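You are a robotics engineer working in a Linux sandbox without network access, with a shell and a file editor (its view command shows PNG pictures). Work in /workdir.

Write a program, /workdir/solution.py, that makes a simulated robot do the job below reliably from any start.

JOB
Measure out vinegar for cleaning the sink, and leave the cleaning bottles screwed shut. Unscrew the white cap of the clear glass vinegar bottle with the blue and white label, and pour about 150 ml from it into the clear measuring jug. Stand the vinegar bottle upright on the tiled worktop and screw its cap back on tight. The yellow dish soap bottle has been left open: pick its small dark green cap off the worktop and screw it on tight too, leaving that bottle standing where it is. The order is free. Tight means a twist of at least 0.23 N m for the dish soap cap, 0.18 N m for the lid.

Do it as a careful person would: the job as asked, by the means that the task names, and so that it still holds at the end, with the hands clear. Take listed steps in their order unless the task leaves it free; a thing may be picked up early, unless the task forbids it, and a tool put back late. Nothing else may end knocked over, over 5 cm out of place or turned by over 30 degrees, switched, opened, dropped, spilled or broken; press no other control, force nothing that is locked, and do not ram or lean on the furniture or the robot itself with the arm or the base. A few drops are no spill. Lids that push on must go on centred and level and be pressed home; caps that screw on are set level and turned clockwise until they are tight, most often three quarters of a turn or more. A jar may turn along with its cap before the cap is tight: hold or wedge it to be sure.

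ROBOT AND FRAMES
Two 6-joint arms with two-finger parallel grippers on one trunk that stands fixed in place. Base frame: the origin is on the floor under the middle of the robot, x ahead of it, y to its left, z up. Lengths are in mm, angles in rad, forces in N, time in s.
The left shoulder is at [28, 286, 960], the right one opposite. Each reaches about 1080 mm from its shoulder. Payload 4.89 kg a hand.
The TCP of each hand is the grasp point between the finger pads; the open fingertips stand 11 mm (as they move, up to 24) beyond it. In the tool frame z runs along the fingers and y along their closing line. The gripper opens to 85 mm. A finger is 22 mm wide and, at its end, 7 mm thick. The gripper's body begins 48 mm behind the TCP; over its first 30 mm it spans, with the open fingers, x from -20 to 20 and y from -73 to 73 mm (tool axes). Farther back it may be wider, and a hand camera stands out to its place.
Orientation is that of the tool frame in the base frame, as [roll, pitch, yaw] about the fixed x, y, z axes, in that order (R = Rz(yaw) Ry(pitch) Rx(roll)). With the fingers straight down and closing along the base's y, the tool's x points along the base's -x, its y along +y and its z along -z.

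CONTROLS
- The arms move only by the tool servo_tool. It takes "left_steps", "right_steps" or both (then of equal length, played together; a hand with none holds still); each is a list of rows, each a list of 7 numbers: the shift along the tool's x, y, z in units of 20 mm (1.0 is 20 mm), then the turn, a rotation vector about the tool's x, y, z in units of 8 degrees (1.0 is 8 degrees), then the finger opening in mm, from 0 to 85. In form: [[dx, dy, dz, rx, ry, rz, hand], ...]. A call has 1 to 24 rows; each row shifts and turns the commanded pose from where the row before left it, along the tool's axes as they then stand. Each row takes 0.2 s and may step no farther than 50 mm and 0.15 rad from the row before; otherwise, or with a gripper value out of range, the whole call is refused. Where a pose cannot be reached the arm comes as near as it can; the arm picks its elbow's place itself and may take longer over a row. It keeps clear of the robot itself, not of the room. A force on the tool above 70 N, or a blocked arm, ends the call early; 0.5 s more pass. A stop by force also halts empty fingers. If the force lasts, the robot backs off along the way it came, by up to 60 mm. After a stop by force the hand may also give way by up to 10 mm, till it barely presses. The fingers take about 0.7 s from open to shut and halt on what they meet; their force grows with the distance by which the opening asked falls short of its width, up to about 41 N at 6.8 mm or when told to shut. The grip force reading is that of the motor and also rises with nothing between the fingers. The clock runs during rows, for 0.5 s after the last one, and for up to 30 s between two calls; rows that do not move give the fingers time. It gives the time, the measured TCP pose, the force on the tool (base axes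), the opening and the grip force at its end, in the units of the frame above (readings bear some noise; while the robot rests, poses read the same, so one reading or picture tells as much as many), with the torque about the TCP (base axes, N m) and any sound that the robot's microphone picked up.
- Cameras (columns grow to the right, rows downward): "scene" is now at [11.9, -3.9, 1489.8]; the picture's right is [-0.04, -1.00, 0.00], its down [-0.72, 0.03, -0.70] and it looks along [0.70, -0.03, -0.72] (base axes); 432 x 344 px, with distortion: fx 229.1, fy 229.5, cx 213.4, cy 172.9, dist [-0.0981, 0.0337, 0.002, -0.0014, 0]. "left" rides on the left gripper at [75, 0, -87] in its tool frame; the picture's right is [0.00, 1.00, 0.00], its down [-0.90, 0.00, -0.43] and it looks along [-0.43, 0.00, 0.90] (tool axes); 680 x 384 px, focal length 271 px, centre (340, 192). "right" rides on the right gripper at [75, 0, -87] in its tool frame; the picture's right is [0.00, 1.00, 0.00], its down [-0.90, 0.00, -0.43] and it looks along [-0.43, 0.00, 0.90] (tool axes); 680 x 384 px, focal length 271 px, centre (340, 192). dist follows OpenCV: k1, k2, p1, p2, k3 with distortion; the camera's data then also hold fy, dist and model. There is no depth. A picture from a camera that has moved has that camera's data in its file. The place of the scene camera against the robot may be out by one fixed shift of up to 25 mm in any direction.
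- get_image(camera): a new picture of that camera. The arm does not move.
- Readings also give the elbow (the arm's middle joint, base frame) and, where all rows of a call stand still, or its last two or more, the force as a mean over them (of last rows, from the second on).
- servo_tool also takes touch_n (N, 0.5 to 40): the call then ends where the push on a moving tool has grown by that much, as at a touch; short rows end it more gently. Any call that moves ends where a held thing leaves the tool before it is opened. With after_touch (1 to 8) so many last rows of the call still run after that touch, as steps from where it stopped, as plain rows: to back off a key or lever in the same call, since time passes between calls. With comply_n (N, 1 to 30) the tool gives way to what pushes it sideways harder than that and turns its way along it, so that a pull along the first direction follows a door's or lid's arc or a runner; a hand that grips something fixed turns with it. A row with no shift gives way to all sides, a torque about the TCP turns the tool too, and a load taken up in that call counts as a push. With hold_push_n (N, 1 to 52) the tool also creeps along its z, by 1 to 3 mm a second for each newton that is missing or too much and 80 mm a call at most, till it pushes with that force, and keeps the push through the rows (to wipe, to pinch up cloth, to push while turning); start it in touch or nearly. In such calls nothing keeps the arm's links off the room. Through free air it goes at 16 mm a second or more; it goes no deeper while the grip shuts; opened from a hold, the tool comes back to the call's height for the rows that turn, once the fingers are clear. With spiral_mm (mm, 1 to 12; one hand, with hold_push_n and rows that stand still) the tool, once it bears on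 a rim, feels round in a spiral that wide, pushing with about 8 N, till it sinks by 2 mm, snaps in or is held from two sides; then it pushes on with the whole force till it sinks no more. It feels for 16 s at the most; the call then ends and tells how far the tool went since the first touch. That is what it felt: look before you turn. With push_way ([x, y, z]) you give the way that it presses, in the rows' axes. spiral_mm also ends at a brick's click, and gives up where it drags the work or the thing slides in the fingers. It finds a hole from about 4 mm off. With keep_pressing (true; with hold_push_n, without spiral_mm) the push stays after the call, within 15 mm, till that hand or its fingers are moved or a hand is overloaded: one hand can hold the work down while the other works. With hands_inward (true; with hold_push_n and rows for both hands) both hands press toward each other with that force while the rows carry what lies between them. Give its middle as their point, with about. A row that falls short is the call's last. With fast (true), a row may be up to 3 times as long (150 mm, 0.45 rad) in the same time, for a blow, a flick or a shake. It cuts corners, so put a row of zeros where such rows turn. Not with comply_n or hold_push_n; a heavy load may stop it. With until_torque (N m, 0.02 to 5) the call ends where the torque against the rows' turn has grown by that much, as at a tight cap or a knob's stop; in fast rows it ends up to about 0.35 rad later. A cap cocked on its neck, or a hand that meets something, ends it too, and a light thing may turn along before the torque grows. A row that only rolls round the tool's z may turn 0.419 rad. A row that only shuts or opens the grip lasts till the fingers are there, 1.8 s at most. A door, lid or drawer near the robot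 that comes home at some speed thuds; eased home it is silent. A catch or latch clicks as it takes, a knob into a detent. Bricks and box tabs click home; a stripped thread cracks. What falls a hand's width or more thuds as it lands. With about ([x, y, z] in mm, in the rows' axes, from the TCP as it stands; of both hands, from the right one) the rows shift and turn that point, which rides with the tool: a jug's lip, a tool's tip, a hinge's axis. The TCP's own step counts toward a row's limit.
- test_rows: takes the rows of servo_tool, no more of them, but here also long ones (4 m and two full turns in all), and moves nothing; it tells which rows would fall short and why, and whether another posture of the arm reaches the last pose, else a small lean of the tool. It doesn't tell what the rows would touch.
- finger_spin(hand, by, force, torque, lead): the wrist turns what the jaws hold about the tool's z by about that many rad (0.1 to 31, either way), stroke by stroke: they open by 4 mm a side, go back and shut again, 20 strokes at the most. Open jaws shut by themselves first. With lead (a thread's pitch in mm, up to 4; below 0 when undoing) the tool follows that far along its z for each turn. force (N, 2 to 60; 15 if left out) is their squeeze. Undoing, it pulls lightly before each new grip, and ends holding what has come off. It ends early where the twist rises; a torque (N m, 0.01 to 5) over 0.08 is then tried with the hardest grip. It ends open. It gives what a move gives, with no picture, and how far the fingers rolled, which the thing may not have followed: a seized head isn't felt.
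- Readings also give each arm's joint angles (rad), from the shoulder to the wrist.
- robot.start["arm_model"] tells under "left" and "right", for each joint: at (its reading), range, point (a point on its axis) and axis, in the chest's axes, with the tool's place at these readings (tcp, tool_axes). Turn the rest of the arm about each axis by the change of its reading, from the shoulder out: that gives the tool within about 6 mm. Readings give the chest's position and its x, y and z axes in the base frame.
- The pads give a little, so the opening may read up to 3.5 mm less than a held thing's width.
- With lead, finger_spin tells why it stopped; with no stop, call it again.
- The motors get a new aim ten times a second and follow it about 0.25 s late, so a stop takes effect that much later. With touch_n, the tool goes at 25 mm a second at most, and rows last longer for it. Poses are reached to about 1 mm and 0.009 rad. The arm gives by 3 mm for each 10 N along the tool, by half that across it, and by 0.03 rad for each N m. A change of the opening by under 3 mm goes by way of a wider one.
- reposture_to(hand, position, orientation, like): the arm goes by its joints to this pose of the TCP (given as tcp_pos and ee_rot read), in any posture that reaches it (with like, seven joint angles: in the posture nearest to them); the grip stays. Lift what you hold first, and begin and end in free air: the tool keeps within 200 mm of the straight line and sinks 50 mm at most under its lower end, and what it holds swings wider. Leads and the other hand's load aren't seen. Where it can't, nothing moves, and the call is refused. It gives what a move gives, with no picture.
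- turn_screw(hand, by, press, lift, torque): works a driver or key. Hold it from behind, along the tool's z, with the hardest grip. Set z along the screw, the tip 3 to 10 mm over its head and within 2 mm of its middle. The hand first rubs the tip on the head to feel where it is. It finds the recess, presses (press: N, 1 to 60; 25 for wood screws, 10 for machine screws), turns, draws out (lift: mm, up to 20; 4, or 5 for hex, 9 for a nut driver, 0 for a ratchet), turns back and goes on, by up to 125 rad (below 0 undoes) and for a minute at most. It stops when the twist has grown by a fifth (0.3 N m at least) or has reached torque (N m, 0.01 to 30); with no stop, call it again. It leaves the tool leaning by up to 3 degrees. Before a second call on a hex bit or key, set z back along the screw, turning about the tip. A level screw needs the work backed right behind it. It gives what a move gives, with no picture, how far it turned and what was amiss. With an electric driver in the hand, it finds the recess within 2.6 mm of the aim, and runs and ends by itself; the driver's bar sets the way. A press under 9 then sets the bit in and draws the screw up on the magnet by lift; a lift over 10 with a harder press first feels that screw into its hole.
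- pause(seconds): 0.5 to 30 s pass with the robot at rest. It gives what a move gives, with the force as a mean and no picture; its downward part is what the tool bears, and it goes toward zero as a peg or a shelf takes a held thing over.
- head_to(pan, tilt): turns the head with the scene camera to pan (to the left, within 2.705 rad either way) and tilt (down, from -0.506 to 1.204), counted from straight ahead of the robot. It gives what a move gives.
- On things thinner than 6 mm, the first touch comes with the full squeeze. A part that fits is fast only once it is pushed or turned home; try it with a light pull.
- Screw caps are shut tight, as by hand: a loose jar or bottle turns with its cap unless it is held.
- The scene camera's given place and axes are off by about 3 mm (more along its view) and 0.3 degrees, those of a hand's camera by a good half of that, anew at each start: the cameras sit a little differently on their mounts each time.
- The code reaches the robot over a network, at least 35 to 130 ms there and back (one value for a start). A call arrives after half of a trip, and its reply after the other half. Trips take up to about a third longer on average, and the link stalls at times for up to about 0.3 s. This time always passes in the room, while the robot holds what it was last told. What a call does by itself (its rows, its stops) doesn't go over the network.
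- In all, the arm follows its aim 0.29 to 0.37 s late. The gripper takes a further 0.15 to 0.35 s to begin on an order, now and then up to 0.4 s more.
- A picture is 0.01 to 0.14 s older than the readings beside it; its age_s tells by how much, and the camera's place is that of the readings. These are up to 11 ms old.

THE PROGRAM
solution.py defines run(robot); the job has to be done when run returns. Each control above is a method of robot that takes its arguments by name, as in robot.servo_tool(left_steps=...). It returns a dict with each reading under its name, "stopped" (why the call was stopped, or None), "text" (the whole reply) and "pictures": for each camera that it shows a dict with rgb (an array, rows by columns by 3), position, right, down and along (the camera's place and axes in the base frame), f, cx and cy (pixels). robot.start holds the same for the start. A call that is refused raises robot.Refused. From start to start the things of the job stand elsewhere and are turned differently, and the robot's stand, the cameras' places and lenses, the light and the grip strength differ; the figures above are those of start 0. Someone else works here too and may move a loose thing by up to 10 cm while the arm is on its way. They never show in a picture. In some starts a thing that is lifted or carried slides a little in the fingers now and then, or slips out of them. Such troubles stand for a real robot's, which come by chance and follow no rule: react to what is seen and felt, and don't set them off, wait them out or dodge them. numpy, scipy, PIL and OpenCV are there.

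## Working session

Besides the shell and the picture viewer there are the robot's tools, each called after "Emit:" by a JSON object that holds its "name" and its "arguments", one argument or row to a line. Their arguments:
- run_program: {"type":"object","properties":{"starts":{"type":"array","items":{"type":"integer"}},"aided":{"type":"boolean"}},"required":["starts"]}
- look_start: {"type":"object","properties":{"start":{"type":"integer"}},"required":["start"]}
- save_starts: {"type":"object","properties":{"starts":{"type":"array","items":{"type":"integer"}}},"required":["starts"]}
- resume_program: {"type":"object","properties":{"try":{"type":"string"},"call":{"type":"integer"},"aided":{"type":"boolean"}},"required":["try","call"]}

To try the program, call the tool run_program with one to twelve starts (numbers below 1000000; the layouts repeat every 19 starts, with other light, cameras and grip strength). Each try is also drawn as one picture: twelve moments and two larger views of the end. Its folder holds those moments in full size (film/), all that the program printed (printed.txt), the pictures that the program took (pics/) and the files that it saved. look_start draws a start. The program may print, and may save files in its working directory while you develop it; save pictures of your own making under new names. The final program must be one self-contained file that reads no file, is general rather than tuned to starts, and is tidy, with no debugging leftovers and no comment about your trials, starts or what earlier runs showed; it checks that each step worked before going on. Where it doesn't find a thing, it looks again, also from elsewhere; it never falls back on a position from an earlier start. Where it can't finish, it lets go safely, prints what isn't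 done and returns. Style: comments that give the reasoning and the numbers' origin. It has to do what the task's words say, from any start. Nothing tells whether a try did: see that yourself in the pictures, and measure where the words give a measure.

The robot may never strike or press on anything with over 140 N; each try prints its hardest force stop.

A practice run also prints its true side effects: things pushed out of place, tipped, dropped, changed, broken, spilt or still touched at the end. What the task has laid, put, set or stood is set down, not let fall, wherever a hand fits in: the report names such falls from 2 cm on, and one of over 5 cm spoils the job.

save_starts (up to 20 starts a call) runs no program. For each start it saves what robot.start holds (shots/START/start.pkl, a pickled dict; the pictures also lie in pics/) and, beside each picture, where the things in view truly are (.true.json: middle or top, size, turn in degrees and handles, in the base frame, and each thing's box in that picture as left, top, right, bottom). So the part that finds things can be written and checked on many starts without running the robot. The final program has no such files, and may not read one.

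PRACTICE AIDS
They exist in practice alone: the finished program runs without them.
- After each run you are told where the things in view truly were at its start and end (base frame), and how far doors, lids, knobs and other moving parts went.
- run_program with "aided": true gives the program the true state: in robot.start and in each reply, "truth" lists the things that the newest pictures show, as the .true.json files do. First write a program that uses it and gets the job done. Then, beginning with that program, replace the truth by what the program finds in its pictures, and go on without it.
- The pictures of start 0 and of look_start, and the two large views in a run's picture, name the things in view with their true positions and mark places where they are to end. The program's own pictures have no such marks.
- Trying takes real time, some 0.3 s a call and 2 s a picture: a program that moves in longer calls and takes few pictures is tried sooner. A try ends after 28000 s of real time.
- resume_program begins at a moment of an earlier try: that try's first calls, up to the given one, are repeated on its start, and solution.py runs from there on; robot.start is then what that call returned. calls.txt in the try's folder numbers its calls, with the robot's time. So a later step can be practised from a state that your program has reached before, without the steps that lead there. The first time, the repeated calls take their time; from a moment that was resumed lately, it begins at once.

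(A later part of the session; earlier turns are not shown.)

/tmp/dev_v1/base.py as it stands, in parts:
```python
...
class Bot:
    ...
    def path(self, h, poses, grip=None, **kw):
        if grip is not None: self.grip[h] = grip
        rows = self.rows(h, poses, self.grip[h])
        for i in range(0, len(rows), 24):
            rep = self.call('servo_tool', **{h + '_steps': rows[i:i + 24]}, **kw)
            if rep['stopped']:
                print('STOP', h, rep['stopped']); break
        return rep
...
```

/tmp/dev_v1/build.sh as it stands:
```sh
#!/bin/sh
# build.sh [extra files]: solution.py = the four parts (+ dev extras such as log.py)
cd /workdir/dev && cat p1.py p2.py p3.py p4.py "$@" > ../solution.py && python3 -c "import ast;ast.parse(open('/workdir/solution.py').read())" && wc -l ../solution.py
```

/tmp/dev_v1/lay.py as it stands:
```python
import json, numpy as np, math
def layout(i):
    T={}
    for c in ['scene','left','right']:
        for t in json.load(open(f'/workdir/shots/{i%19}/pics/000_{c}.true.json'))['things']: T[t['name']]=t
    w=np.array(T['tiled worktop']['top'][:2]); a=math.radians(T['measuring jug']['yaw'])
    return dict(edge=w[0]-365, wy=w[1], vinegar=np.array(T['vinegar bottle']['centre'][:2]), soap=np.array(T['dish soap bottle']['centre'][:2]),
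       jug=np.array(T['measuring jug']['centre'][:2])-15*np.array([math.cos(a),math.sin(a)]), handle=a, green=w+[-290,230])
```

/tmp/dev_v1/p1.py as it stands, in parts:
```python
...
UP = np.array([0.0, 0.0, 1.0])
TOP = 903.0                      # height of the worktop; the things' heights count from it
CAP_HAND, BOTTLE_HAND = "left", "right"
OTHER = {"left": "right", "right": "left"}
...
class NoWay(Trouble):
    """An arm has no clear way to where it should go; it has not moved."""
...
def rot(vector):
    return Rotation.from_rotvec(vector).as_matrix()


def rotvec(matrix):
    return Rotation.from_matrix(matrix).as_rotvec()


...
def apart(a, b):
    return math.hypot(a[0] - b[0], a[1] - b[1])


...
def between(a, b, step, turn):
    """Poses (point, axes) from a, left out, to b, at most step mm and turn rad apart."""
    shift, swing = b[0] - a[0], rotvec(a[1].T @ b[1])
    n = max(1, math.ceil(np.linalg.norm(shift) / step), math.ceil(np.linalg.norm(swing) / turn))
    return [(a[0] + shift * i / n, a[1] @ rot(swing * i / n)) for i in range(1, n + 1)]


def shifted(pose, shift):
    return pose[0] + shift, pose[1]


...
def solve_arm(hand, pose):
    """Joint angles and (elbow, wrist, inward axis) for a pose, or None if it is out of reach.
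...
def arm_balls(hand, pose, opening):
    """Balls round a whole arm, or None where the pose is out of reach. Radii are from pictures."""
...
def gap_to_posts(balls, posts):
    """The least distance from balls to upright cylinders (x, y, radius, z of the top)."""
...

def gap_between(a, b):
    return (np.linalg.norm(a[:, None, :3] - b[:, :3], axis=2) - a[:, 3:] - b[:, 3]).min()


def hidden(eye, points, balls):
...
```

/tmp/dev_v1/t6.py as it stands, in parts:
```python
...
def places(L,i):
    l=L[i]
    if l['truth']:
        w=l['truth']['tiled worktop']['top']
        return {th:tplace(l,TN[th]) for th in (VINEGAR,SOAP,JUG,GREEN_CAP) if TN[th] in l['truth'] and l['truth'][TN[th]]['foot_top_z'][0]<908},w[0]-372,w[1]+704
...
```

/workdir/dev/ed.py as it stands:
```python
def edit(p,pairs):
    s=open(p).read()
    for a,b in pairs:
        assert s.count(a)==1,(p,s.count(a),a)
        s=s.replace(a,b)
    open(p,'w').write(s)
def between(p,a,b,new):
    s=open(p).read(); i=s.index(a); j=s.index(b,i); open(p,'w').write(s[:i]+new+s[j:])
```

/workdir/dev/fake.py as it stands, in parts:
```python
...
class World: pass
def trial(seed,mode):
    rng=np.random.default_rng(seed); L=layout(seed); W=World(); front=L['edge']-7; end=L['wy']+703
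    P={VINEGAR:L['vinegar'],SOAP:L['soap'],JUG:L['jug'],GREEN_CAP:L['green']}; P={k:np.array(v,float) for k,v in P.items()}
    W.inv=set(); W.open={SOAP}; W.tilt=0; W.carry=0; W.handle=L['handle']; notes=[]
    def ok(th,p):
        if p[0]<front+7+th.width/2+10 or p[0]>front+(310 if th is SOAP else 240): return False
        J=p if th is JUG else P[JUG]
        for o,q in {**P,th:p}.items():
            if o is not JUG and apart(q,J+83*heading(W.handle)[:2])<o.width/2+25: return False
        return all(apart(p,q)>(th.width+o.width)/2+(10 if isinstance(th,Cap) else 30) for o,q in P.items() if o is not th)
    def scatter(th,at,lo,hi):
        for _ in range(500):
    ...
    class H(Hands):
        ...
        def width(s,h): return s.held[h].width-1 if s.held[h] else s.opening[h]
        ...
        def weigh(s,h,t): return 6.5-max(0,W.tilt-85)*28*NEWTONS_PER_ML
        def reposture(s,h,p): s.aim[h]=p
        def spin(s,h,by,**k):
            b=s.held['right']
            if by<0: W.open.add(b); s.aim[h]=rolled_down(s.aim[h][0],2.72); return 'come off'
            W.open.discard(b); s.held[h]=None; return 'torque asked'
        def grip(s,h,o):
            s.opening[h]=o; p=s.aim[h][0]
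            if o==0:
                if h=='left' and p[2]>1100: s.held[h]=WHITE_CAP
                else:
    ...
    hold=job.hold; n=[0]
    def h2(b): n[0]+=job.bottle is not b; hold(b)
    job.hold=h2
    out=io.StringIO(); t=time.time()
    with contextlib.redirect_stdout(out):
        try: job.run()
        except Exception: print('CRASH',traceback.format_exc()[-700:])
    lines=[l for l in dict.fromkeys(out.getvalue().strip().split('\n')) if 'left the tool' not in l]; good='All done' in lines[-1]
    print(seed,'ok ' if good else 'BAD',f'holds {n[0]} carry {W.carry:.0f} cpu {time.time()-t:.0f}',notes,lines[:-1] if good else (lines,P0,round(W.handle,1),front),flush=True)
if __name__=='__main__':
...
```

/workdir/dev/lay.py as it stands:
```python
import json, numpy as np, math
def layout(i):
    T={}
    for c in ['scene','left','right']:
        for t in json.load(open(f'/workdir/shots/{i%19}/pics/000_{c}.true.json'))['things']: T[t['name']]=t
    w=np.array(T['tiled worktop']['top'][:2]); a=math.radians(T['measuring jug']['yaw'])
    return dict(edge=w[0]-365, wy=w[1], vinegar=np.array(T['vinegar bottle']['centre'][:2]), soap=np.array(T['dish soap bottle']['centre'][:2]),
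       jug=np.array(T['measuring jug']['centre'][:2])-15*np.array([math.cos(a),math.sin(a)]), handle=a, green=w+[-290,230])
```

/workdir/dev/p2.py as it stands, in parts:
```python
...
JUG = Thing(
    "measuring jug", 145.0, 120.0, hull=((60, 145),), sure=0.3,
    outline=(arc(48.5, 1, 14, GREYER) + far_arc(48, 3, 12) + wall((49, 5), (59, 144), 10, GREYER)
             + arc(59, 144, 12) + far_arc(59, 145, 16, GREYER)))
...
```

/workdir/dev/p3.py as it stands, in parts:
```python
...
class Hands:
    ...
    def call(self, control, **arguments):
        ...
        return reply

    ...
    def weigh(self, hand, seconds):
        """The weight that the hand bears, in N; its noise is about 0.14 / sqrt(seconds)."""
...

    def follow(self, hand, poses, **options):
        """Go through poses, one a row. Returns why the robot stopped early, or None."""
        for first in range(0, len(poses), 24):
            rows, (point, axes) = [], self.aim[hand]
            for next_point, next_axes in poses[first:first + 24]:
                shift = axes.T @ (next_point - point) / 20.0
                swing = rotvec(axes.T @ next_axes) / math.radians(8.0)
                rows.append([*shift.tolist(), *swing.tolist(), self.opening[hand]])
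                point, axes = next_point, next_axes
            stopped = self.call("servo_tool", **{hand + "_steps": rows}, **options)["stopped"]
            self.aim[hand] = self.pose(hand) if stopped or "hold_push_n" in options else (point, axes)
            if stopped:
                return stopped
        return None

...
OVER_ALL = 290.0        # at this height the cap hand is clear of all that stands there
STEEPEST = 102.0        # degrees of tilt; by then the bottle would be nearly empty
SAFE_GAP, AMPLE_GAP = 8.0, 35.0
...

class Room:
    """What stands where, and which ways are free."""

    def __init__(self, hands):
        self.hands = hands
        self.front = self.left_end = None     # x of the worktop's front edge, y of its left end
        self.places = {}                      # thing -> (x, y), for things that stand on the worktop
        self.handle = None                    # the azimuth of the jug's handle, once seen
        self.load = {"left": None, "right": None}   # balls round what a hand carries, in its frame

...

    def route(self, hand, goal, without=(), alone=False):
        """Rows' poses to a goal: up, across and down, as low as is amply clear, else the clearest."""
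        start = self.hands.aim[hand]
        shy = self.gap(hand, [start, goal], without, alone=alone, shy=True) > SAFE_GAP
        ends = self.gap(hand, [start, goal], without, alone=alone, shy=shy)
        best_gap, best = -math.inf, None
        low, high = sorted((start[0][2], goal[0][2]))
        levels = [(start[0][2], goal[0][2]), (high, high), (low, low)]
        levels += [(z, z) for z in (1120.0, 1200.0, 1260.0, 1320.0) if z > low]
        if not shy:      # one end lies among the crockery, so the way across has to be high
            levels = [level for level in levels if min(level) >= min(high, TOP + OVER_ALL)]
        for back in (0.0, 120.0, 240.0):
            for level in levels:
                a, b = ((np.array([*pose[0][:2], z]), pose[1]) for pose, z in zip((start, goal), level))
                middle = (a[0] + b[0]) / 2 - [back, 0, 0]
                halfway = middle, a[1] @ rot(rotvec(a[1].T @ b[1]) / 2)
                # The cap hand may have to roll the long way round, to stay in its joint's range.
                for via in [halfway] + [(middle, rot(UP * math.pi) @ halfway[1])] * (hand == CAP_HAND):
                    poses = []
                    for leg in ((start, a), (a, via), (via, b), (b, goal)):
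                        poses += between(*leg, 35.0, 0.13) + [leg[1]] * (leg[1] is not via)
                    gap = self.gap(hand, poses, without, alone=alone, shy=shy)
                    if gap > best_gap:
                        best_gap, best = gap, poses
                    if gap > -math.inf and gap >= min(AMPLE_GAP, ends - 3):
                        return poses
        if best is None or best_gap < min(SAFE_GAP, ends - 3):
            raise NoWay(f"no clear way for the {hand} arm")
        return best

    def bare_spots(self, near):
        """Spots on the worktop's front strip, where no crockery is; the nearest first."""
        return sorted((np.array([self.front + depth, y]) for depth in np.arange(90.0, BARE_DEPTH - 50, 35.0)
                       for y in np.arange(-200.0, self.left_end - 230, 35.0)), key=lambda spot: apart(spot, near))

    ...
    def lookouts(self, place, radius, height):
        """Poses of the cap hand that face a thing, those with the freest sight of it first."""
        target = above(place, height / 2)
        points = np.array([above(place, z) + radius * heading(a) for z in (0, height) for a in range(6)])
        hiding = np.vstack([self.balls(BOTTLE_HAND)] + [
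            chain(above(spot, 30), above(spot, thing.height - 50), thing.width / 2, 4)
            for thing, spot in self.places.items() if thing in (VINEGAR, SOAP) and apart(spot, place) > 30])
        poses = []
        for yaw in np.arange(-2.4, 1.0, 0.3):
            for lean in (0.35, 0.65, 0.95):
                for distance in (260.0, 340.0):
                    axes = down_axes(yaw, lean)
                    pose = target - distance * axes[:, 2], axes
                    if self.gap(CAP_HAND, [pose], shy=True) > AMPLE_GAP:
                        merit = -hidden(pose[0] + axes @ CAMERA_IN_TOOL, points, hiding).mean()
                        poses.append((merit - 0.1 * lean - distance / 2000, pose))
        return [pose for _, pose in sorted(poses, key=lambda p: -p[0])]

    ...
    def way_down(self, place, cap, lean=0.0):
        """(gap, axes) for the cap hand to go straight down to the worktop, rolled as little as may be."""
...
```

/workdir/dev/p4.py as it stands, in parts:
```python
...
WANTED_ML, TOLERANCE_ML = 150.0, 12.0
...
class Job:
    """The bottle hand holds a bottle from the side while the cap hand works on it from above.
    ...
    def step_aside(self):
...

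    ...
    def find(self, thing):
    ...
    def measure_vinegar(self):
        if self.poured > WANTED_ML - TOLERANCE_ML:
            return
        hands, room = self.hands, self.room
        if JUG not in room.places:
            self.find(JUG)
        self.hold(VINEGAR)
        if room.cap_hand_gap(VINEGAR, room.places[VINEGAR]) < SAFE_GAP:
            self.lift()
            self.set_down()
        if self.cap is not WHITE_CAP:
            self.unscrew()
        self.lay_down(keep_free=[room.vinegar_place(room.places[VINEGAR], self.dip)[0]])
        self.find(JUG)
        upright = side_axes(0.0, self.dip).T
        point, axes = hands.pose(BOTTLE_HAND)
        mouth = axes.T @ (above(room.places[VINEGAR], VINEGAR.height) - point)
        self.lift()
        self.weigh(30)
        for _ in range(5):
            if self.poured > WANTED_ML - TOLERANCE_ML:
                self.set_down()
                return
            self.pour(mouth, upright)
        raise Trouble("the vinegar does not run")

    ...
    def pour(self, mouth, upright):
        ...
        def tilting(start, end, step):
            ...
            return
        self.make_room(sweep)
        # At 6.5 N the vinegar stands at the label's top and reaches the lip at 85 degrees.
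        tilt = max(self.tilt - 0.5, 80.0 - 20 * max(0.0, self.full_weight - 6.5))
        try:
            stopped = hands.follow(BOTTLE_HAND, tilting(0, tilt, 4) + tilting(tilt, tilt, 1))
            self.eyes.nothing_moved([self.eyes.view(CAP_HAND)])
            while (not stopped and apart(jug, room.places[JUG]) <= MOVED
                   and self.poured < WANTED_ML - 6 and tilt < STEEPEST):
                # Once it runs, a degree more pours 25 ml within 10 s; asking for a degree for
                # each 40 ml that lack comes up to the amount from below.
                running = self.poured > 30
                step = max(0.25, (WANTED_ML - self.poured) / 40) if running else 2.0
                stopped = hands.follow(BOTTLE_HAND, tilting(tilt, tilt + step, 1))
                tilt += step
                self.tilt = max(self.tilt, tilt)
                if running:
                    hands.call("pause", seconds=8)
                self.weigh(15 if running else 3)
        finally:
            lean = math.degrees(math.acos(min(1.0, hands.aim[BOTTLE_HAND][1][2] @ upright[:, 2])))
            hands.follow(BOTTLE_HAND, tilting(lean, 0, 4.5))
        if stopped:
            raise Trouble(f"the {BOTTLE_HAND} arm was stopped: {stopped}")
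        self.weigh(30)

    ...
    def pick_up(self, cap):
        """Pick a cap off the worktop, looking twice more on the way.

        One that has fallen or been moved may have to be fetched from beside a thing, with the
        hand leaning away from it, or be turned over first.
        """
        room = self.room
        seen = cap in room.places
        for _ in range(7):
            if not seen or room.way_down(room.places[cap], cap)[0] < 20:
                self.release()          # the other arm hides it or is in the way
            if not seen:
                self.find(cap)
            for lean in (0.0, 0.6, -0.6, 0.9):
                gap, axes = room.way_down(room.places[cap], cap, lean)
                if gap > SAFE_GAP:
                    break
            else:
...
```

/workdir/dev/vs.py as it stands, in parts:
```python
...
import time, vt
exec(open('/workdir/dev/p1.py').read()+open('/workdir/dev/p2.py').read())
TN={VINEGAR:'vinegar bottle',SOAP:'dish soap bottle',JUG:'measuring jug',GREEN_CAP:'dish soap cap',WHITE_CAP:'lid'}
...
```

```bash
cd /workdir; head -3 runs/017_start105/printed.txt; grep '^T' runs/017_start105/printed.txt | sed 's/np.int64//g' | sort -k3 -n -r | head -30; grep -c free runs/017_start105/printed.txt; grep early runs/017_start105/printed.txt
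```

```text
None None
free every row is in reach
T 15 2.3 (np.int64(44), np.int64(29)) True
T 11 20.1 ((39), (26)) True
T 14 17.9 ((47), (22)) True
T 16 14.3 ((47), (26)) True
T 12 13.7 ((47), (25)) True
T 16 12.7 ((47), (26)) True
T 13 12.2 ((43), (33)) True
T 14 11.4 ((37), (29)) True
T 14 10.8 ((38), (29)) True
T 15 10.5 ((47), (33)) True
T 15 10.2 ((39), (29)) True
T 15 9.6 ((38), (29)) True
T 14 9.4 ((47), (25)) True
T 12 9.4 ((47), (33)) True
T 15 9.3 ((38), (29)) True
T 16 8.6 ((38), (29)) True
T 17 8.3 ((47), (29)) True
T 0 8.1 ((43), (23)) True
T 16 7.6 ((38), (29)) True
T 14 7.4 ((44), (31)) True
T 17 7.3 ((44), (29)) True
T 15 7.0 ((47), (29)) True
T 14 6.1 ((47), (29)) True
T 16 5.6 ((43), (33)) True
T 18 5.5 ((46), (29)) True
T 17 5.3 ((44), (21)) True
T 14 5.0 ((39), (29)) True
T 19 4.8 ((39), (29)) True
T 17 4.1 ((44), (21)) True
T 17 3.4 ((44), (29)) True
T 15 3.4 ((36), (18)) True
111
```

```bash
cd /workdir; for r in runs/015_start1*; do echo $r $(grep 'weigh' $r/printed.txt | grep -v Poured | awk '{printf "%s:%s ", $3,$4}'); done; grep -v '^\s*$' runs/015_start104/printed.txt | sed -n 30,60p | cut -c1-200;  grep -v '^\s*$' runs/015_start111/printed.txt | sed -n 30,70p | cut -c1-200
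```

```text
runs/015_start100 0.0:0 82.0:4 84.0:-20 86.0:11 88.0:50 90.5:143 90.8:151 90.8:161
runs/015_start101 0.0:0 82.0:16 84.0:9 86.0:19 88.0:68 90.1:135 90.4:132 90.9:154 90.9:152
runs/015_start102 0.0:0 82.0:6 84.0:0 86.0:14 88.0:47 90.6:143 90.8:147 90.8:153
runs/015_start103 0.0:0 82.0:-6 84.0:-7 86.0:14 88.0:43 90.7:149 90.7:156
runs/015_start104 0.0:0 82.0:5 84.0:17 86.0:19 88.0:44 90.7:149 90.7:154
runs/015_start105 0.0:0
runs/015_start106 0.0:0 82.0:-3 84.0:3 86.0:-8 88.0:51 90.5:141 90.7:149 90.7:141
runs/015_start107 0.0:0 82.0:-4 84.0:-2 86.0:16 88.0:37 90.8:163 90.8:159
runs/015_start108 0.0:0 82.0:-11 84.0:1 86.0:23 88.0:51 90.5:154 90.5:154
runs/015_start109 0.0:0 82.0:10 84.0:-1 86.0:22 88.0:62 90.2:152 90.2:152
runs/015_start110 0.0:0 82.0:3 84.0:-21 86.0:14 88.0:51 90.5:152 90.5:154
runs/015_start111 0.0:0 82.0:-1 84.0:9 86.0:23 88.0:52 90.5:142 90.7:165 90.7:165
   weigh 15 90.7 149 6.42
   weigh 30 90.7 154 6.42
   place (array([556.525,  13.475]), 0.5)
   >> 66 265.6 servo_tool ['stopped in row 19 (right hand): the force on the tool changed by as much as was asked; the commanded']
== 70 271.2 lay_down
== 70 271.2 pick_up_lid
   loc 72 white cap 1 True 0.67 [487. 465.]  
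   loc 74 white cap 1 True 0.47 [486.  464.5]  
   hollow False 0.0 None
Trouble: the white cap is not in the fingers
== 79 287.0 recover
== 88 302.6 search_lid
   loc 90 white cap 1 True 0.6 [485.5 462.5]  
== 90 307.5 lay_down
== 90 307.5 pick_up_lid
   loc 92 white cap 1 True 0.67 [485.5 462.5]  
   loc 94 white cap 1 True 0.51 [483.5 462. ]  
   hollow False 0.0 None
== 99 325.9 hold_vinegar bottle
   grasp vinegar bottle [[56.   61.61  0.5   0.2 ]]
   loc 101 vinegar bottle 1 True 0.44 [558.    8.9]  
   loc 104 vinegar bottle 1 True 0.52 [559.    9.9]  
== 111 348.3 seat_cap
   top vinegar bottle True [[556.6, 9.1], [556.4, 9.4]]  [[0.49, 0.54], [0.28, 0.33]]
   reach 22.5 0.36 None
   >> 121 369.9 servo_tool ['stopped in row 5 (left hand): the force on the tool changed by as much as was asked; the commanded p']
   >> 124 388.5 servo_tool ['the left tool went since the first touch: [1.3, -4.4, -11.2]', 'stopped in row 8 (left hand): it sank and bears again, or is held from two sides; the commanded pose']
   sunk 7.5 [ 0.7 -4.2]
== 124 388.5 tighten_cap
   >> 126 396.7 servo_tool ['stopped in row 15 (left hand): the torque grew by the amount asked; the commanded pose is now the me']
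   >> 127 410.0 finger_spin ['fingers rolled: 0.14', 'strokes: 2', 'stopped: the twist at the wrist rose to the torque asked for']
   weigh 15 90.5 142 6.47
   weigh 15 90.7 165 6.47
   weigh 30 90.7 165 6.47
   place (array([540., 430.]), 0.9)
   >> 70 295.5 servo_tool ['stopped in row 19 (right hand): the force on the tool changed by as much as was asked; the commanded']
== 74 300.7 lay_down
== 74 300.7 pick_up_lid
   loc 82 white cap 1 True 0.71 [643.5 181. ]  
   loc 84 white cap 1 True 0.61 [643.5 182. ]  
   hollow False 0.13 None
== 89 330.8 hold_vinegar bottle
   grasp vinegar bottle [[54.5  79.05  0.6   0.2 ]]
   loc 92 vinegar bottle 1 True 0.43 [538.  429.3]  
   loc 95 vinegar bottle 1 True 0.52 [540.5 430.8]  
== 102 359.7 seat_cap
   top vinegar bottle True [[541.9, 430.6], [542.4, 430.8]]  [[0.48, 0.56], [0.25, 0.39]]
   reach 22.5 0.58 None
   >> 110 375.3 servo_tool ['stopped in row 5 (left hand): the force on the tool changed by as much as was asked; the commanded p']
   >> 113 397.7 servo_tool ['the left tool went since the first touch: [4.4, -0.8, 0.0]']
   sunk 9.0 [ 4.2 -0.9]
== 113 397.7 tighten_cap
   >> 115 405.8 servo_tool ['stopped in row 15 (left hand): the torque grew by the amount asked; the commanded pose is now the me']
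   >> 116 418.9 finger_spin ['fingers rolled: 0.14', 'strokes: 2', 'stopped: the twist at the wrist rose to the torque asked for']
   roll -1.995 47.3
   top vinegar bottle False [[546.4, 428.9]]  [[0.11], [0.53]]
== 128 445.0 lay_down
== 128 445.0 pick_up_dish soap cap
   loc 130 green cap 1 True 0.69 [530.5 249.5]  
   loc 132 green cap 1 True 0.72 [530.5 249.5]  
   hollow False 0.13 None
== 137 461.3 hold_dish soap bottle
   grasp dish soap bottle [[51.5  52.13  0.8   0.2 ]]
   loc 140 dish soap bottle 1 True 0.68 [680. 345.]  
   loc 143 dish soap bottle 1 True 0.68 [679.5 344. ]  
== 150 489.8 seat_cap
   top dish soap bottle True [[682.6, 345.4], [683.1, 344.4]]  [[0.63, 0.65], [0.14, 0.17]]
   reach 25.0 0.65 None
   >> 159 508.2 servo_tool ['stopped in row 11 (left hand): the force on the tool changed by as much as was asked; the commanded ']
   sunk 9.2 [-1.1 -0.6]
== 159 508.2 tighten_cap
   >> 161 516.2 servo_tool ['stopped in row 15 (left hand): the torque grew by the amount asked; the commanded pose is now the me']
```

```bash
cd /workdir; sed -n 70,84p runs/015_start104/calls.txt; cat > solution.py <<'EOF'
def run(robot):
    print(robot.start['text'][:700])
    robot.get_image(camera='left')
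    print(robot.pause(seconds=1)['text'][:300])
EOF
```

```text
70 271.2 s servo_tool
71 273.7 s servo_tool
72 273.8 s get_image
73 277.9 s servo_tool
74 278.0 s get_image
75 281.1 s servo_tool
76 282.4 s servo_tool
77 284.1 s servo_tool
78 285.0 s servo_tool
79 287.0 s servo_tool
80 288.8 s servo_tool
81 289.8 s servo_tool
82 291.7 s servo_tool
83 293.3 s servo_tool
84 294.3 s servo_tool
```

Emit:
{"name": "resume_program", "arguments": {
  "try": "015_start104",
  "call": 79
}}

```text
start 104: the program ran to its end; ended at 289 s after 2 calls; force stops 0; side effects: vinegar is still touched; picture: runs/018_start104/film.png
truly, at the start (base frame, mm): vinegar bottle middle [554.0, 16.0, 1019.0], turned 41.0 degrees; measuring jug middle [523.0, -327.0, 975.0], turned -2.0 degrees; tiled worktop top [770.0, 20.0, 903.0], turned -90.0 degrees; dish soap bottle middle [589.0, 337.0, 996.0], turned -105.0 degrees; lid middle [554.0, 16.0, 1130.0], turned 41.0 degrees; dish soap cap middle [480.0, 250.0, 911.0], turned -90.0 degrees
truly, at the end (base frame, mm): vinegar bottle middle [555.0, 11.0, 1019.0], turned 43.0 degrees; measuring jug middle [523.0, -327.0, 975.0], turned -2.0 degrees; dish soap bottle middle [589.0, 337.0, 996.0], turned -105.0 degrees; lid middle [486.0, 462.0, 912.0], turned -110.0 degrees; dish soap cap middle [480.0, 250.0, 911.0], turned -90.0 degrees; side plate middle [760.0, -40.0, 913.0], turned -90.0 degrees; kettle switch middle [722.0, 512.0, 941.0], turned to 0.0 degrees (shut 0.0, open 14.0); worn rusty scourer middle [845.0, 90.0, 920.0], turned -50.0 degrees; cereal bowl middle [750.0, -250.0, 937.0], turned -90.0 degrees; kettle middle [805.0, 567.0, 1017.0], turned -70.0 degrees; kettle base middle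 [794.0, 597.0, 914.0], turned -70.0 degrees; kettle lid middle [796.0, 594.0, 1118.0], turned to -0.0 degrees (shut 0.0, open 82.0); fork middle [895.0, -100.0, 914.0], turned -88.0 degrees
truly, parts that move: kettle switch turns from 0 (shut) to 14 (open) degrees: 0 at the start, 0 to 0 on the way, 0 at the end; kettle lid turns from 0 (shut) to 82 (open) degrees: -0 at the start, -0 to -0 on the way, -0 at the end; left low cupboard door turns from 0 (shut) to 108 (open) degrees: 0 at the start, 0 to 0 on the way, 0 at the end
time_s: 287.0
left_tcp_pos: [486.0, 464.4, 965.3]
left_ee_rot: [3.141, -0.003, -2.726]
left_ft_force: [-0.1, 0.1, -0.5]
left_mean force: [-0.03, 0.04, 0.12]
left_moment: [-0.03, 0.0, -0.01]
left_grip_width: 0.0
left_gripper_force: 28.0
left_joint angles: [-0.422, -0.101, 0.0, 2.136, 2.032, 1.571, -0.007]
left_elbow: [24.4, 397.5, 1383.4]
right_tcp_pos: [557.5, 12.3, 985.1]
right_ee_rot: [3.114, -1.367, 0.525]
right_ft_force: [0.7, 0.2, 0.0]
right_mean force: [0.03, -0.26, 0.43]
right_moment: [0.04, -0.01, 0.02]
right_grip_width: 63.2
right_gripper_force: 34.5
right_joint angles: [0.52, 0.279, 0.0, 1.939, 0.443, -1.593, -0.002]
right_elbow: [157.1, -357.2, 1369.4]
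left joints allow a turn abo
time_s: 288.7
left_tcp_pos: [486.0, 464.4, 965.2]
left_ee_rot: [3.141, -0.003, -2.726]
left_ft_force: [0.2, -1.1, -0.1]
left_mean force: [0.18, 0.07, -0.08]
left_moment: [0.02, -0.01, 0.01]
left_grip_width: 0.0
left_gripper_force: 28.1
left_joint angles: [-0.422, -0.101, 0.0, 2.136, 2.032, 1.571, -0
```

```bash
cd /workdir; cat > /tmp/e.py <<'EOF'
import sys; sys.path.insert(0,'dev')
from ed import edit, between
edit('dev/p1.py',[('''def gap_between(a, b):
    return (np.linalg.norm(a[:, None, :3] - b[:, :3], axis=2) - a[:, 3:] - b[:, 3]).min()
''','''def gap_between(a, b):
    """The least distance between the balls of two arms, less the 15 mm that the robot itself insists on."""
    return (np.linalg.norm(a[:, None, :3] - b[:, :3], axis=2) - a[:, 3:] - b[:, 3]).min() - 15.0
''')])
edit('dev/p3.py',[('''            stopped = self.call("servo_tool", **{hand + "_steps": rows}, **options)["stopped"]
''','''            reply = self.call("servo_tool", **{hand + "_steps": rows}, **options)
            # A row that falls short ends the call too, without counting as a stop.
            stopped = reply["stopped"] or ("a row fell short" if "out of reach" in reply["text"] else None)
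''')])
s=open('dev/p3.py').read()
a=s.index('    def route(self'); b=s.index('    def bare_spots')
s=s[:a]+'''    def route(self, hand, goal, without=(), alone=False):
        """Rows' poses to a goal: up, across and down, as low as is amply clear, else the clearest."""
        start = self.hands.aim[hand]
        shy = self.gap(hand, [start, goal], without, alone=alone, shy=True) > SAFE_GAP
        ends = self.gap(hand, [start, goal], without, alone=alone, shy=shy)
        low, high = sorted((start[0][2], goal[0][2]))
        levels = [(start[0][2], goal[0][2]), (high, high), (low, low)]
        levels += [(z, z) for z in (1120.0, 1200.0, 1260.0, 1320.0) if z > low]
        if not shy:      # one end lies among the crockery, so the way across has to be high
            levels = [level for level in levels if min(level) >= min(high, TOP + OVER_ALL)]
        best_gap, best = SAFE_GAP, None
        for poses in ways_across(start, goal, levels, either_way=hand == CAP_HAND):
            gap = self.gap(hand, poses, without, alone=alone, shy=shy)
            if AMPLE_GAP > gap > ends - 3:      # no way is wider than its ends, so the rest of it decides
                rest = [p for p in poses if min(np.linalg.norm(p[0] - end[0]) for end in (start, goal)) > 80]
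                gap = max(SAFE_GAP + 1, self.gap(hand, rest, without, alone=alone, shy=shy)) if rest else AMPLE_GAP
            if gap >= AMPLE_GAP:
                return poses
            if gap > best_gap:
                best_gap, best = gap, poses
        if best is None:
            raise NoWay(f"no clear way for the {hand} arm")
        return best

'''+s[b:]
s=s.replace('''class Room:
''','''def ways_across(start, goal, levels, either_way):
    """Rows' poses of the ways from start to goal that cross between these heights: first the
    straight ones, then those that bow up or toward the robot. If either_way, also with the hand
    rolling the long way round, as it may have to, to stay in its joint's range."""
    for bow in ([0, 0, 0], [0, 0, 100], [-120, 0, 0], [-240, 0, 0]):
        for level in levels:
            a, b = ((np.array([*pose[0][:2], z]), pose[1]) for pose, z in zip((start, goal), level))
            halfway = a[1] @ rot(rotvec(a[1].T @ b[1]) / 2)
            for roll in (0.0, math.pi) if either_way else (0.0,):
                via = (a[0] + b[0]) / 2 + bow, rot(UP * roll) @ halfway
                # A row at rest at each corner keeps the arm from cutting it.
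                yield [pose for leg in ((start, a), (a, via), (via, b), (b, goal))
                       for pose in between(*leg, 35.0, 0.13) + [leg[1]] * (leg[1] is not via)]


class Room:
''')
open('dev/p3.py','w').write(s)
edit('dev/p4.py',[('''                   and self.poured < WANTED_ML - 6 and tilt < STEEPEST):
                # Once it runs, a degree more pours 25 ml within 10 s; asking for a degree for
                # each 40 ml that lack comes up to the amount from below.
                running = self.poured > 30
                step = max(0.25, (WANTED_ML - self.poured) / 40) if running else 2.0
''','''                   and self.poured < WANTED_ML - 5 and tilt < STEEPEST):
                # Once it runs, a degree more pours 30 ml within 10 s; asking for a degree for
                # each 50 ml that lack comes up to the amount from below.
                running = self.poured > 30
                step = max(0.15, (WANTED_ML - self.poured) / 50) if running else 2.0
'''),
("self.weigh(15 if running else 3)","self.weigh(25 if running else 5)"),
('''            hands.follow(BOTTLE_HAND, tilting(lean, 0, 4.5))
''','''            back = tilting(lean, 0, 4.5)
            hands.follow(BOTTLE_HAND, between(hands.aim[BOTTLE_HAND], back[0], 20, 0.1) + back[1:])
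''')])
EOF
python3 /tmp/e.py; export OMP_NUM_THREADS=1; (python3 dev/fake.py plain 0 19 > /tmp/f1.txt;python3 dev/fake.py drop 0 38 >> /tmp/f1.txt ) &  python3 dev/fake.py move 0 57 > /tmp/f2.txt; wait; cut -c1-260 /tmp/f1.txt /tmp/f2.txt | grep -v 'ok  holds 2.*\[\]$'; cat /tmp/f1.txt /tmp/f2.txt | wc -l; head -19 /tmp/f1.txt | awk '{printf "%s ", $8}'
```

```text
3 ok  holds 3 carry 2147 cpu 3 [] []
8 ok  holds 3 carry 2067 cpu 5 [] []
15 ok  holds 3 carry 2385 cpu 3 [] []
16 ok  holds 3 carry 2112 cpu 3 [] []
0 ok  holds 3 carry 2273 cpu 4 [('drop', 'white cap', [214.0, 210.0]), 'q', 'q'] []
1 ok  holds 3 carry 1865 cpu 4 [('drop', 'white cap', [226.0, 465.0])] []
2 ok  holds 4 carry 1539 cpu 5 [('drop', 'white cap', [227.0, 164.0])] ['Trouble: there is no room to lay the white cap down']
3 ok  holds 4 carry 1916 cpu 4 [('drop', 'white cap', [130.0, -5.0])] []
4 ok  holds 3 carry 2041 cpu 4 [('drop', 'green cap', [217.0, 430.0]), 'q', 'q'] []
5 ok  holds 3 carry 2445 cpu 5 [('drop', 'white cap', [44.0, -24.0]), 'q', 'q'] []
6 ok  holds 3 carry 2082 cpu 3 [('drop', 'white cap', [157.0, 314.0]), 'q', 'q'] []
7 ok  holds 3 carry 2692 cpu 6 [('drop', 'white cap', [189.0, 287.0]), 'q', 'q'] []
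8 ok  holds 4 carry 1755 cpu 6 [('drop', 'white cap', [191.0, 445.0]), 'q', 'q'] []
9 ok  holds 3 carry 1985 cpu 3 [('drop', 'green cap', [90.0, 304.0])] []
10 ok  holds 3 carry 1916 cpu 6 [('drop', 'green cap', [227.0, 144.0]), 'q', 'q'] []
11 ok  holds 3 carry 1415 cpu 3 [('drop', 'white cap', [95.0, 296.0])] []
12 ok  holds 4 carry 1468 cpu 4 [('drop', 'white cap', [120.0, 409.0]), 'q', 'q'] []
13 ok  holds 3 carry 1872 cpu 5 [('drop', 'green cap', [216.0, 367.0]), 'q', 'q'] []
14 ok  holds 3 carry 1751 cpu 3 [('drop', 'green cap', [92.0, 154.0])] []
15 ok  holds 4 carry 3797 cpu 5 [('drop', 'white cap', [116.0, 396.0]), 'q', 'q'] []
16 ok  holds 4 carry 2751 cpu 5 [('drop', 'white cap', [44.0, 362.0])] []
17 ok  holds 3 carry 1788 cpu 4 [('drop', 'green cap', [145.0, 381.0]), 'q', 'q'] []
18 ok  holds 4 carry 2989 cpu 5 [('drop', 'white cap', [54.0, 551.0]), 'q', 'q'] []
19 ok  holds 3 carry 2033 cpu 3 [('drop', 'white cap', [154.0, 403.0]), 'q', 'q'] []
20 ok  holds 3 carry 1601 cpu 3 [('drop', 'white cap', [199.0, 405.0])] []
21 ok  holds 3 carry 1890 cpu 3 [('drop', 'green cap', [102.0, 124.0]), 'q', 'q'] []
22 ok  holds 4 carry 1978 cpu 2 [('drop', 'white cap', [111.0, 375.0])] []
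23 ok  holds 3 carry 2227 cpu 3 [('drop', 'white cap', [209.0, 266.0]), 'q', 'q'] []
24 ok  holds 4 carry 2134 cpu 3 [('drop', 'white cap', [57.0, 319.0])] []
25 ok  holds 4 carry 2027 cpu 3 [('drop', 'white cap', [156.0, 103.0]), 'q', 'q'] []
26 ok  holds 3 carry 2048 cpu 2 [('drop', 'white cap', [117.0, 479.0])] []
27 BAD holds 3 carry 2001 cpu 4 [('drop', 'white cap', [222.0, 426.0])] (['Trouble: there is no room to pick up the white cap', 'Poured 149 ml by weight. Not done: the vinegar bottle is not screwed shut'], {'vin': [107.0, 131.0], 'dis': [233.0, 166.0], 'mea': 
28 ok  holds 3 carry 2036 cpu 3 [('drop', 'green cap', [168.0, 217.0]), 'q', 'q'] []
29 ok  holds 4 carry 1111 cpu 2 [('drop', 'white cap', [87.0, 62.0]), 'q', 'q'] []
30 ok  holds 3 carry 1733 cpu 2 [('drop', 'white cap', [135.0, 429.0])] []
31 ok  holds 3 carry 1797 cpu 2 [('drop', 'green cap', [90.0, 281.0]), 'q', 'q'] []
32 ok  holds 4 carry 1422 cpu 4 [('drop', 'white cap', [135.0, 209.0]), 'q', 'q'] []
33 ok  holds 3 carry 1764 cpu 3 [('drop', 'white cap', [177.0, 263.0]), 'q', 'q'] []
34 ok  holds 4 carry 1975 cpu 2 [('drop', 'white cap', [145.0, 187.0])] []
35 ok  holds 4 carry 2220 cpu 3 [('drop', 'white cap', [193.0, 233.0])] []
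36 ok  holds 4 carry 1739 cpu 4 [('drop', 'white cap', [149.0, 197.0])] []
37 ok  holds 3 carry 3614 cpu 4 [('drop', 'white cap', [139.0, 397.0]), 'q', 'q'] []
3 ok  holds 3 carry 2183 cpu 3 ['green cap'] []
5 ok  holds 3 carry 2156 cpu 4 ['measuring jug'] []
22 ok  holds 3 carry 2016 cpu 3 ['green cap'] []
23 ok  holds 3 carry 1851 cpu 12 ['vinegar bottle'] ['Trouble: the left arm cannot step aside']
24 ok  holds 3 carry 1626 cpu 3 ['dish soap bottle'] []
27 ok  holds 3 carry 2127 cpu 4 ['vinegar bottle'] []
34 ok  holds 3 carry 2399 cpu 3 ['vinegar bottle'] []
41 ok  holds 3 carry 2147 cpu 2 ['measuring jug'] []
46 ok  holds 3 carry 2067 cpu 3 ['measuring jug'] []
47 ok  holds 3 carry 1821 cpu 3 ['vinegar bottle'] []
54 BAD holds 4 carry 1561 cpu 2 ['dish soap bottle'] (['Trouble: there is no room to grasp the dish soap bottle', 'Poured 149 ml by weight. Not done: the dish soap bottle is not screwed shut'], {'vin': [118.0, 63.0], 'dis': [296.0, 386.0], 'mea': [118.0, -75.0
114
3 4 2 3 3 4 3 3 5 4 4 3 2 3 3 3 3 4 5 
```

```bash
cd /workdir; cat > /tmp/e.py <<'EOF'
import sys; sys.path.insert(0,'dev')
from ed import edit, between
edit('dev/p4.py',[("room.way_down(room.places[cap], cap)[0] < 20:","room.way_down(room.places[cap], cap)[0] <= SAFE_GAP:")])
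edit('dev/fake.py',[("""                s.aim[h]=p
                if h=='right' and""","""                s.aim[h]=p
                A,B=(arm_balls(x,s.aim[x],s.width(x)) for x in (h,OTHER[h]))
                who=lambda:'/'.join(f.name for f in traceback.extract_stack()[-7:-2])
                if A is not None and B is not None:
                    g=gap_between(A,B)
                    if g<W.g[0]: W.g=(round(g),who())
                    g=gap_to_posts(A,[(*q,r,TOP+z) for t,q in P.items() if apart(q,p[0])>(20 if h=='left' else 115) for r,z in t.hull])
                    if g<W.p[0]: W.p=(round(g),who())
                if h=='right' and"""),
("W.inv=set();","W.inv=set(); W.g=W.p=(999,'');"),
("cpu {time.time()-t:.0f}',notes,","cpu {time.time()-t:.0f}',W.g,W.p,notes,")])
EOF
python3 /tmp/e.py; export OMP_NUM_THREADS=1; (python3 dev/fake.py plain 0 19 > /tmp/f1.txt ) &  python3 dev/fake.py move 19 38 > /tmp/f2.txt; wait; cut -c1-260 /tmp/f1.txt /tmp/f2.txt
```

```text
0 ok  holds 2 carry 1903 cpu 2 (4, 'shut/tighten_cap/rise/move/line') (31, 'trial/run/attempt/measure_vinegar/pour') [] []
1 ok  holds 2 carry 1646 cpu 3 (26, 'attempt/<lambda>/shut/seat_cap/line') (31, 'trial/run/attempt/measure_vinegar/pour') [] []
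2 ok  holds 2 carry 1618 cpu 2 (9, 'run/attempt/<lambda>/shut/tighten_cap') (31, 'trial/run/attempt/measure_vinegar/pour') [] []
3 ok  holds 3 carry 2147 cpu 2 (9, 'run/attempt/<lambda>/shut/tighten_cap') (31, 'trial/run/attempt/measure_vinegar/pour') [] []
4 ok  holds 2 carry 1854 cpu 2 (6, 'shut/tighten_cap/rise/move/line') (31, 'trial/run/attempt/measure_vinegar/pour') [] []
5 ok  holds 2 carry 2072 cpu 3 (8, 'shut/tighten_cap/rise/move/line') (31, 'trial/run/attempt/measure_vinegar/pour') [] []
6 ok  holds 2 carry 1905 cpu 2 (7, 'shut/tighten_cap/rise/move/line') (31, 'trial/run/attempt/measure_vinegar/pour') [] []
7 ok  holds 2 carry 1916 cpu 3 (26, 'run/attempt/<lambda>/shut/tighten_cap') (31, 'trial/run/attempt/measure_vinegar/pour') [] []
8 ok  holds 2 carry 2026 cpu 3 (9, 'run/attempt/<lambda>/shut/tighten_cap') (26, 'run/attempt/measure_vinegar/set_down/line') [] []
9 ok  holds 2 carry 1688 cpu 2 (9, 'run/attempt/<lambda>/shut/tighten_cap') (31, 'trial/run/attempt/measure_vinegar/pour') [] []
10 ok  holds 2 carry 1560 cpu 2 (9, 'run/attempt/<lambda>/shut/tighten_cap') (31, 'trial/run/attempt/measure_vinegar/pour') [] []
11 ok  holds 2 carry 1869 cpu 2 (9, 'run/attempt/<lambda>/shut/tighten_cap') (31, 'trial/run/attempt/measure_vinegar/pour') [] []
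12 ok  holds 2 carry 1630 cpu 2 (26, 'run/attempt/<lambda>/shut/tighten_cap') (31, 'trial/run/attempt/measure_vinegar/pour') [] []
13 ok  holds 2 carry 1839 cpu 2 (4, 'shut/tighten_cap/rise/move/line') (31, 'trial/run/attempt/measure_vinegar/pour') [] []
14 ok  holds 2 carry 1734 cpu 2 (9, 'run/attempt/<lambda>/shut/tighten_cap') (31, 'trial/run/attempt/measure_vinegar/pour') [] []
15 ok  holds 3 carry 2385 cpu 3 (9, 'run/attempt/<lambda>/shut/tighten_cap') (30, 'hold/go/make_room/go_to_first/go') [] []
16 ok  holds 3 carry 2112 cpu 2 (9, 'run/attempt/<lambda>/shut/tighten_cap') (11, 'run/attempt/measure_vinegar/h2/hold') [] []
17 ok  holds 2 carry 1709 cpu 2 (9, 'run/attempt/<lambda>/shut/tighten_cap') (31, 'trial/run/attempt/measure_vinegar/pour') [] []
18 ok  holds 2 carry 2184 cpu 3 (9, 'run/attempt/<lambda>/shut/tighten_cap') (31, '<lambda>/shut/seat_cap/look_at_top/go') [] []
19 ok  holds 2 carry 2049 cpu 2 (4, 'shut/tighten_cap/rise/move/line') (31, 'trial/run/attempt/measure_vinegar/pour') ['measuring jug'] []
20 ok  holds 2 carry 1713 cpu 3 (9, 'attempt/<lambda>/shut/seat_cap/line') (31, 'trial/run/attempt/measure_vinegar/pour') ['green cap'] []
21 ok  holds 2 carry 1964 cpu 2 (6, 'shut/tighten_cap/rise/move/line') (31, 'trial/run/attempt/measure_vinegar/pour') ['dish soap bottle'] []
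22 ok  holds 3 carry 2016 cpu 2 (9, 'run/attempt/<lambda>/shut/tighten_cap') (30, 'measure_vinegar/lay_down/rise/move/line') ['green cap'] []
23 ok  holds 3 carry 1851 cpu 10 (3, 'shut/tighten_cap/rise/move/line') (31, 'trial/run/attempt/measure_vinegar/pour') ['vinegar bottle'] ['Trouble: the left arm cannot step aside']
24 ok  holds 3 carry 1626 cpu 2 (9, 'run/attempt/<lambda>/shut/tighten_cap') (31, 'trial/run/attempt/measure_vinegar/pour') ['dish soap bottle'] []
25 ok  holds 2 carry 2083 cpu 2 (7, 'shut/tighten_cap/rise/move/line') (26, 'run/attempt/measure_vinegar/h2/hold') ['measuring jug'] []
26 ok  holds 2 carry 1892 cpu 2 (26, 'run/attempt/<lambda>/shut/tighten_cap') (31, 'trial/run/attempt/measure_vinegar/pour') ['green cap'] []
27 ok  holds 2 carry 2087 cpu 3 (9, 'run/attempt/<lambda>/shut/tighten_cap') (26, 'run/attempt/measure_vinegar/set_down/line') ['vinegar bottle'] []
28 ok  holds 2 carry 1688 cpu 2 (9, 'run/attempt/<lambda>/shut/tighten_cap') (31, 'trial/run/attempt/measure_vinegar/pour') ['measuring jug'] []
29 ok  holds 2 carry 1647 cpu 3 (9, 'run/attempt/<lambda>/shut/tighten_cap') (31, 'trial/run/attempt/measure_vinegar/pour') ['green cap'] []
30 ok  holds 2 carry 1837 cpu 3 (9, 'run/attempt/<lambda>/shut/tighten_cap') (31, 'trial/run/attempt/measure_vinegar/pour') ['vinegar bottle'] []
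31 ok  holds 2 carry 1630 cpu 3 (21, 'attempt/measure_vinegar/lift/move/line') (31, 'trial/run/attempt/measure_vinegar/pour') ['measuring jug'] []
32 ok  holds 2 carry 1681 cpu 3 (26, 'run/attempt/<lambda>/shut/tighten_cap') (31, 'trial/run/attempt/measure_vinegar/pour') ['green cap'] []
33 ok  holds 2 carry 1709 cpu 3 (9, 'run/attempt/<lambda>/shut/tighten_cap') (31, 'trial/run/attempt/measure_vinegar/pour') ['green cap'] []
34 ok  holds 3 carry 2399 cpu 3 (9, 'run/attempt/<lambda>/shut/tighten_cap') (30, 'hold/go/make_room/go_to_first/go') ['vinegar bottle'] []
35 ok  holds 2 carry 1935 cpu 3 (23, 'shut/tighten_cap/rise/move/line') (21, 'run/attempt/measure_vinegar/h2/hold') ['vinegar bottle'] []
36 ok  holds 2 carry 1741 cpu 2 (0, 'run/attempt/<lambda>/shut/tighten_cap') (31, 'trial/run/attempt/measure_vinegar/pour') ['dish soap bottle'] []
37 ok  holds 2 carry 2141 cpu 2 (9, 'run/attempt/<lambda>/shut/tighten_cap') (31, '<lambda>/shut/seat_cap/look_at_top/go') ['vinegar bottle'] []
```

```bash
cd /workdir; cat > /tmp/t.py <<'EOF'
import sys; sys.argv=['x']; sys.path.insert(0,'/workdir/dev')
import fake, traceback, numpy as np
mr=fake.Job.make_room
def f(self,*a,**k):
    try: return mr(self,*a,**k)
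    except fake.NoWay:
        print([x.name for x in traceback.extract_stack()[-6:]], {h:(p[0].round(),p[1][:,2].round(2)) for h,p in self.hands.aim.items()}, self.room.gap('left',[self.hands.aim['left']]), np.round(fake.solve_arm('left',self.hands.aim['left'])[0],2), {t.name:p.round() for t,p in self.room.places.items()},file=sys.stderr); raise
fake.Job.make_room=f
fake.trial(23,'move')
EOF
OMP_NUM_THREADS=1 python3 /tmp/t.py
```

```text
23 ok  holds 3 carry 1851 cpu 8 (3, 'shut/tighten_cap/rise/move/line') (31, 'trial/run/attempt/measure_vinegar/pour') ['vinegar bottle'] ['Trouble: the left arm cannot step aside']['run', 'attempt', 'measure_vinegar', 'pour', 'go', 'f'] {'left': (array([ 676., -171., 1127.]), array([-0.41, -0.7 , -0.58])), 'right': (array([ 651.,   15., 1005.]), array([ 0.86,  0.47, -0.2 ]))} 48.16964039890664 [ 0.37  0.91  0.    0.48  1.18  0.64 -1.84] {'dish soap bottle': array([719., 195.]), 'measuring jug': array([ 569., -354.]), 'green cap': array([530., 200.]), 'white cap': array([643., 325.])}
```

```bash
cd /workdir; cat > /tmp/e.py <<'EOF'
import sys; sys.path.insert(0,'dev')
from ed import edit, between
edit('dev/p4.py',[("""        self.find(JUG)
        upright =""","""        self.find(JUG)
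        self.step_aside()
        upright =""")])
edit('dev/p3.py',[("""                        poses.append((merit - 0.1 * lean - distance / 2000, pose))
""","""                        # From full stretch the arm could not rise over things on its way back.
                        stretched = solve_arm(CAP_HAND, shifted(pose, 100 * UP)) is None
                        poses.append((merit - 0.1 * lean - distance / 2000 - 0.1 * stretched, pose))
""")])
EOF
python3 /tmp/e.py; export OMP_NUM_THREADS=1; (python3 dev/fake.py plain 0 19 > /tmp/f1.txt; python3 dev/fake.py drop 38 76 >> /tmp/f1.txt ) &  python3 dev/fake.py move 19 95 > /tmp/f2.txt; wait; cat /tmp/f1.txt /tmp/f2.txt | grep -E 'BAD|Trouble|\(-' | cut -c1-460; dev/build.sh log.py
```

```text
59 ok  holds 3 carry 1975 cpu 3 (9, 'run/attempt/<lambda>/shut/tighten_cap') (29, '<lambda>/shut/pick_up/grip_cap/line') [('drop', 'white cap', [209.0, 112.0])] ['Trouble: there is no room to lay the white cap down']
54 BAD holds 4 carry 1561 cpu 1 (27, 'run/attempt/<lambda>/shut/tighten_cap') (11, 'run/attempt/measure_vinegar/h2/hold') ['dish soap bottle'] (['Trouble: there is no room to grasp the dish soap bottle', 'Poured 149 ml by weight. Not done: the dish soap bottle is not screwed shut'], {'vin': [118.0, 63.0], 'dis': [296.0, 386.0], 'mea': [118.0, -75.0], 'gre': [82.0, 250.0]}, -0.2, np.float64(448.0))
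1480 ../solution.py
```

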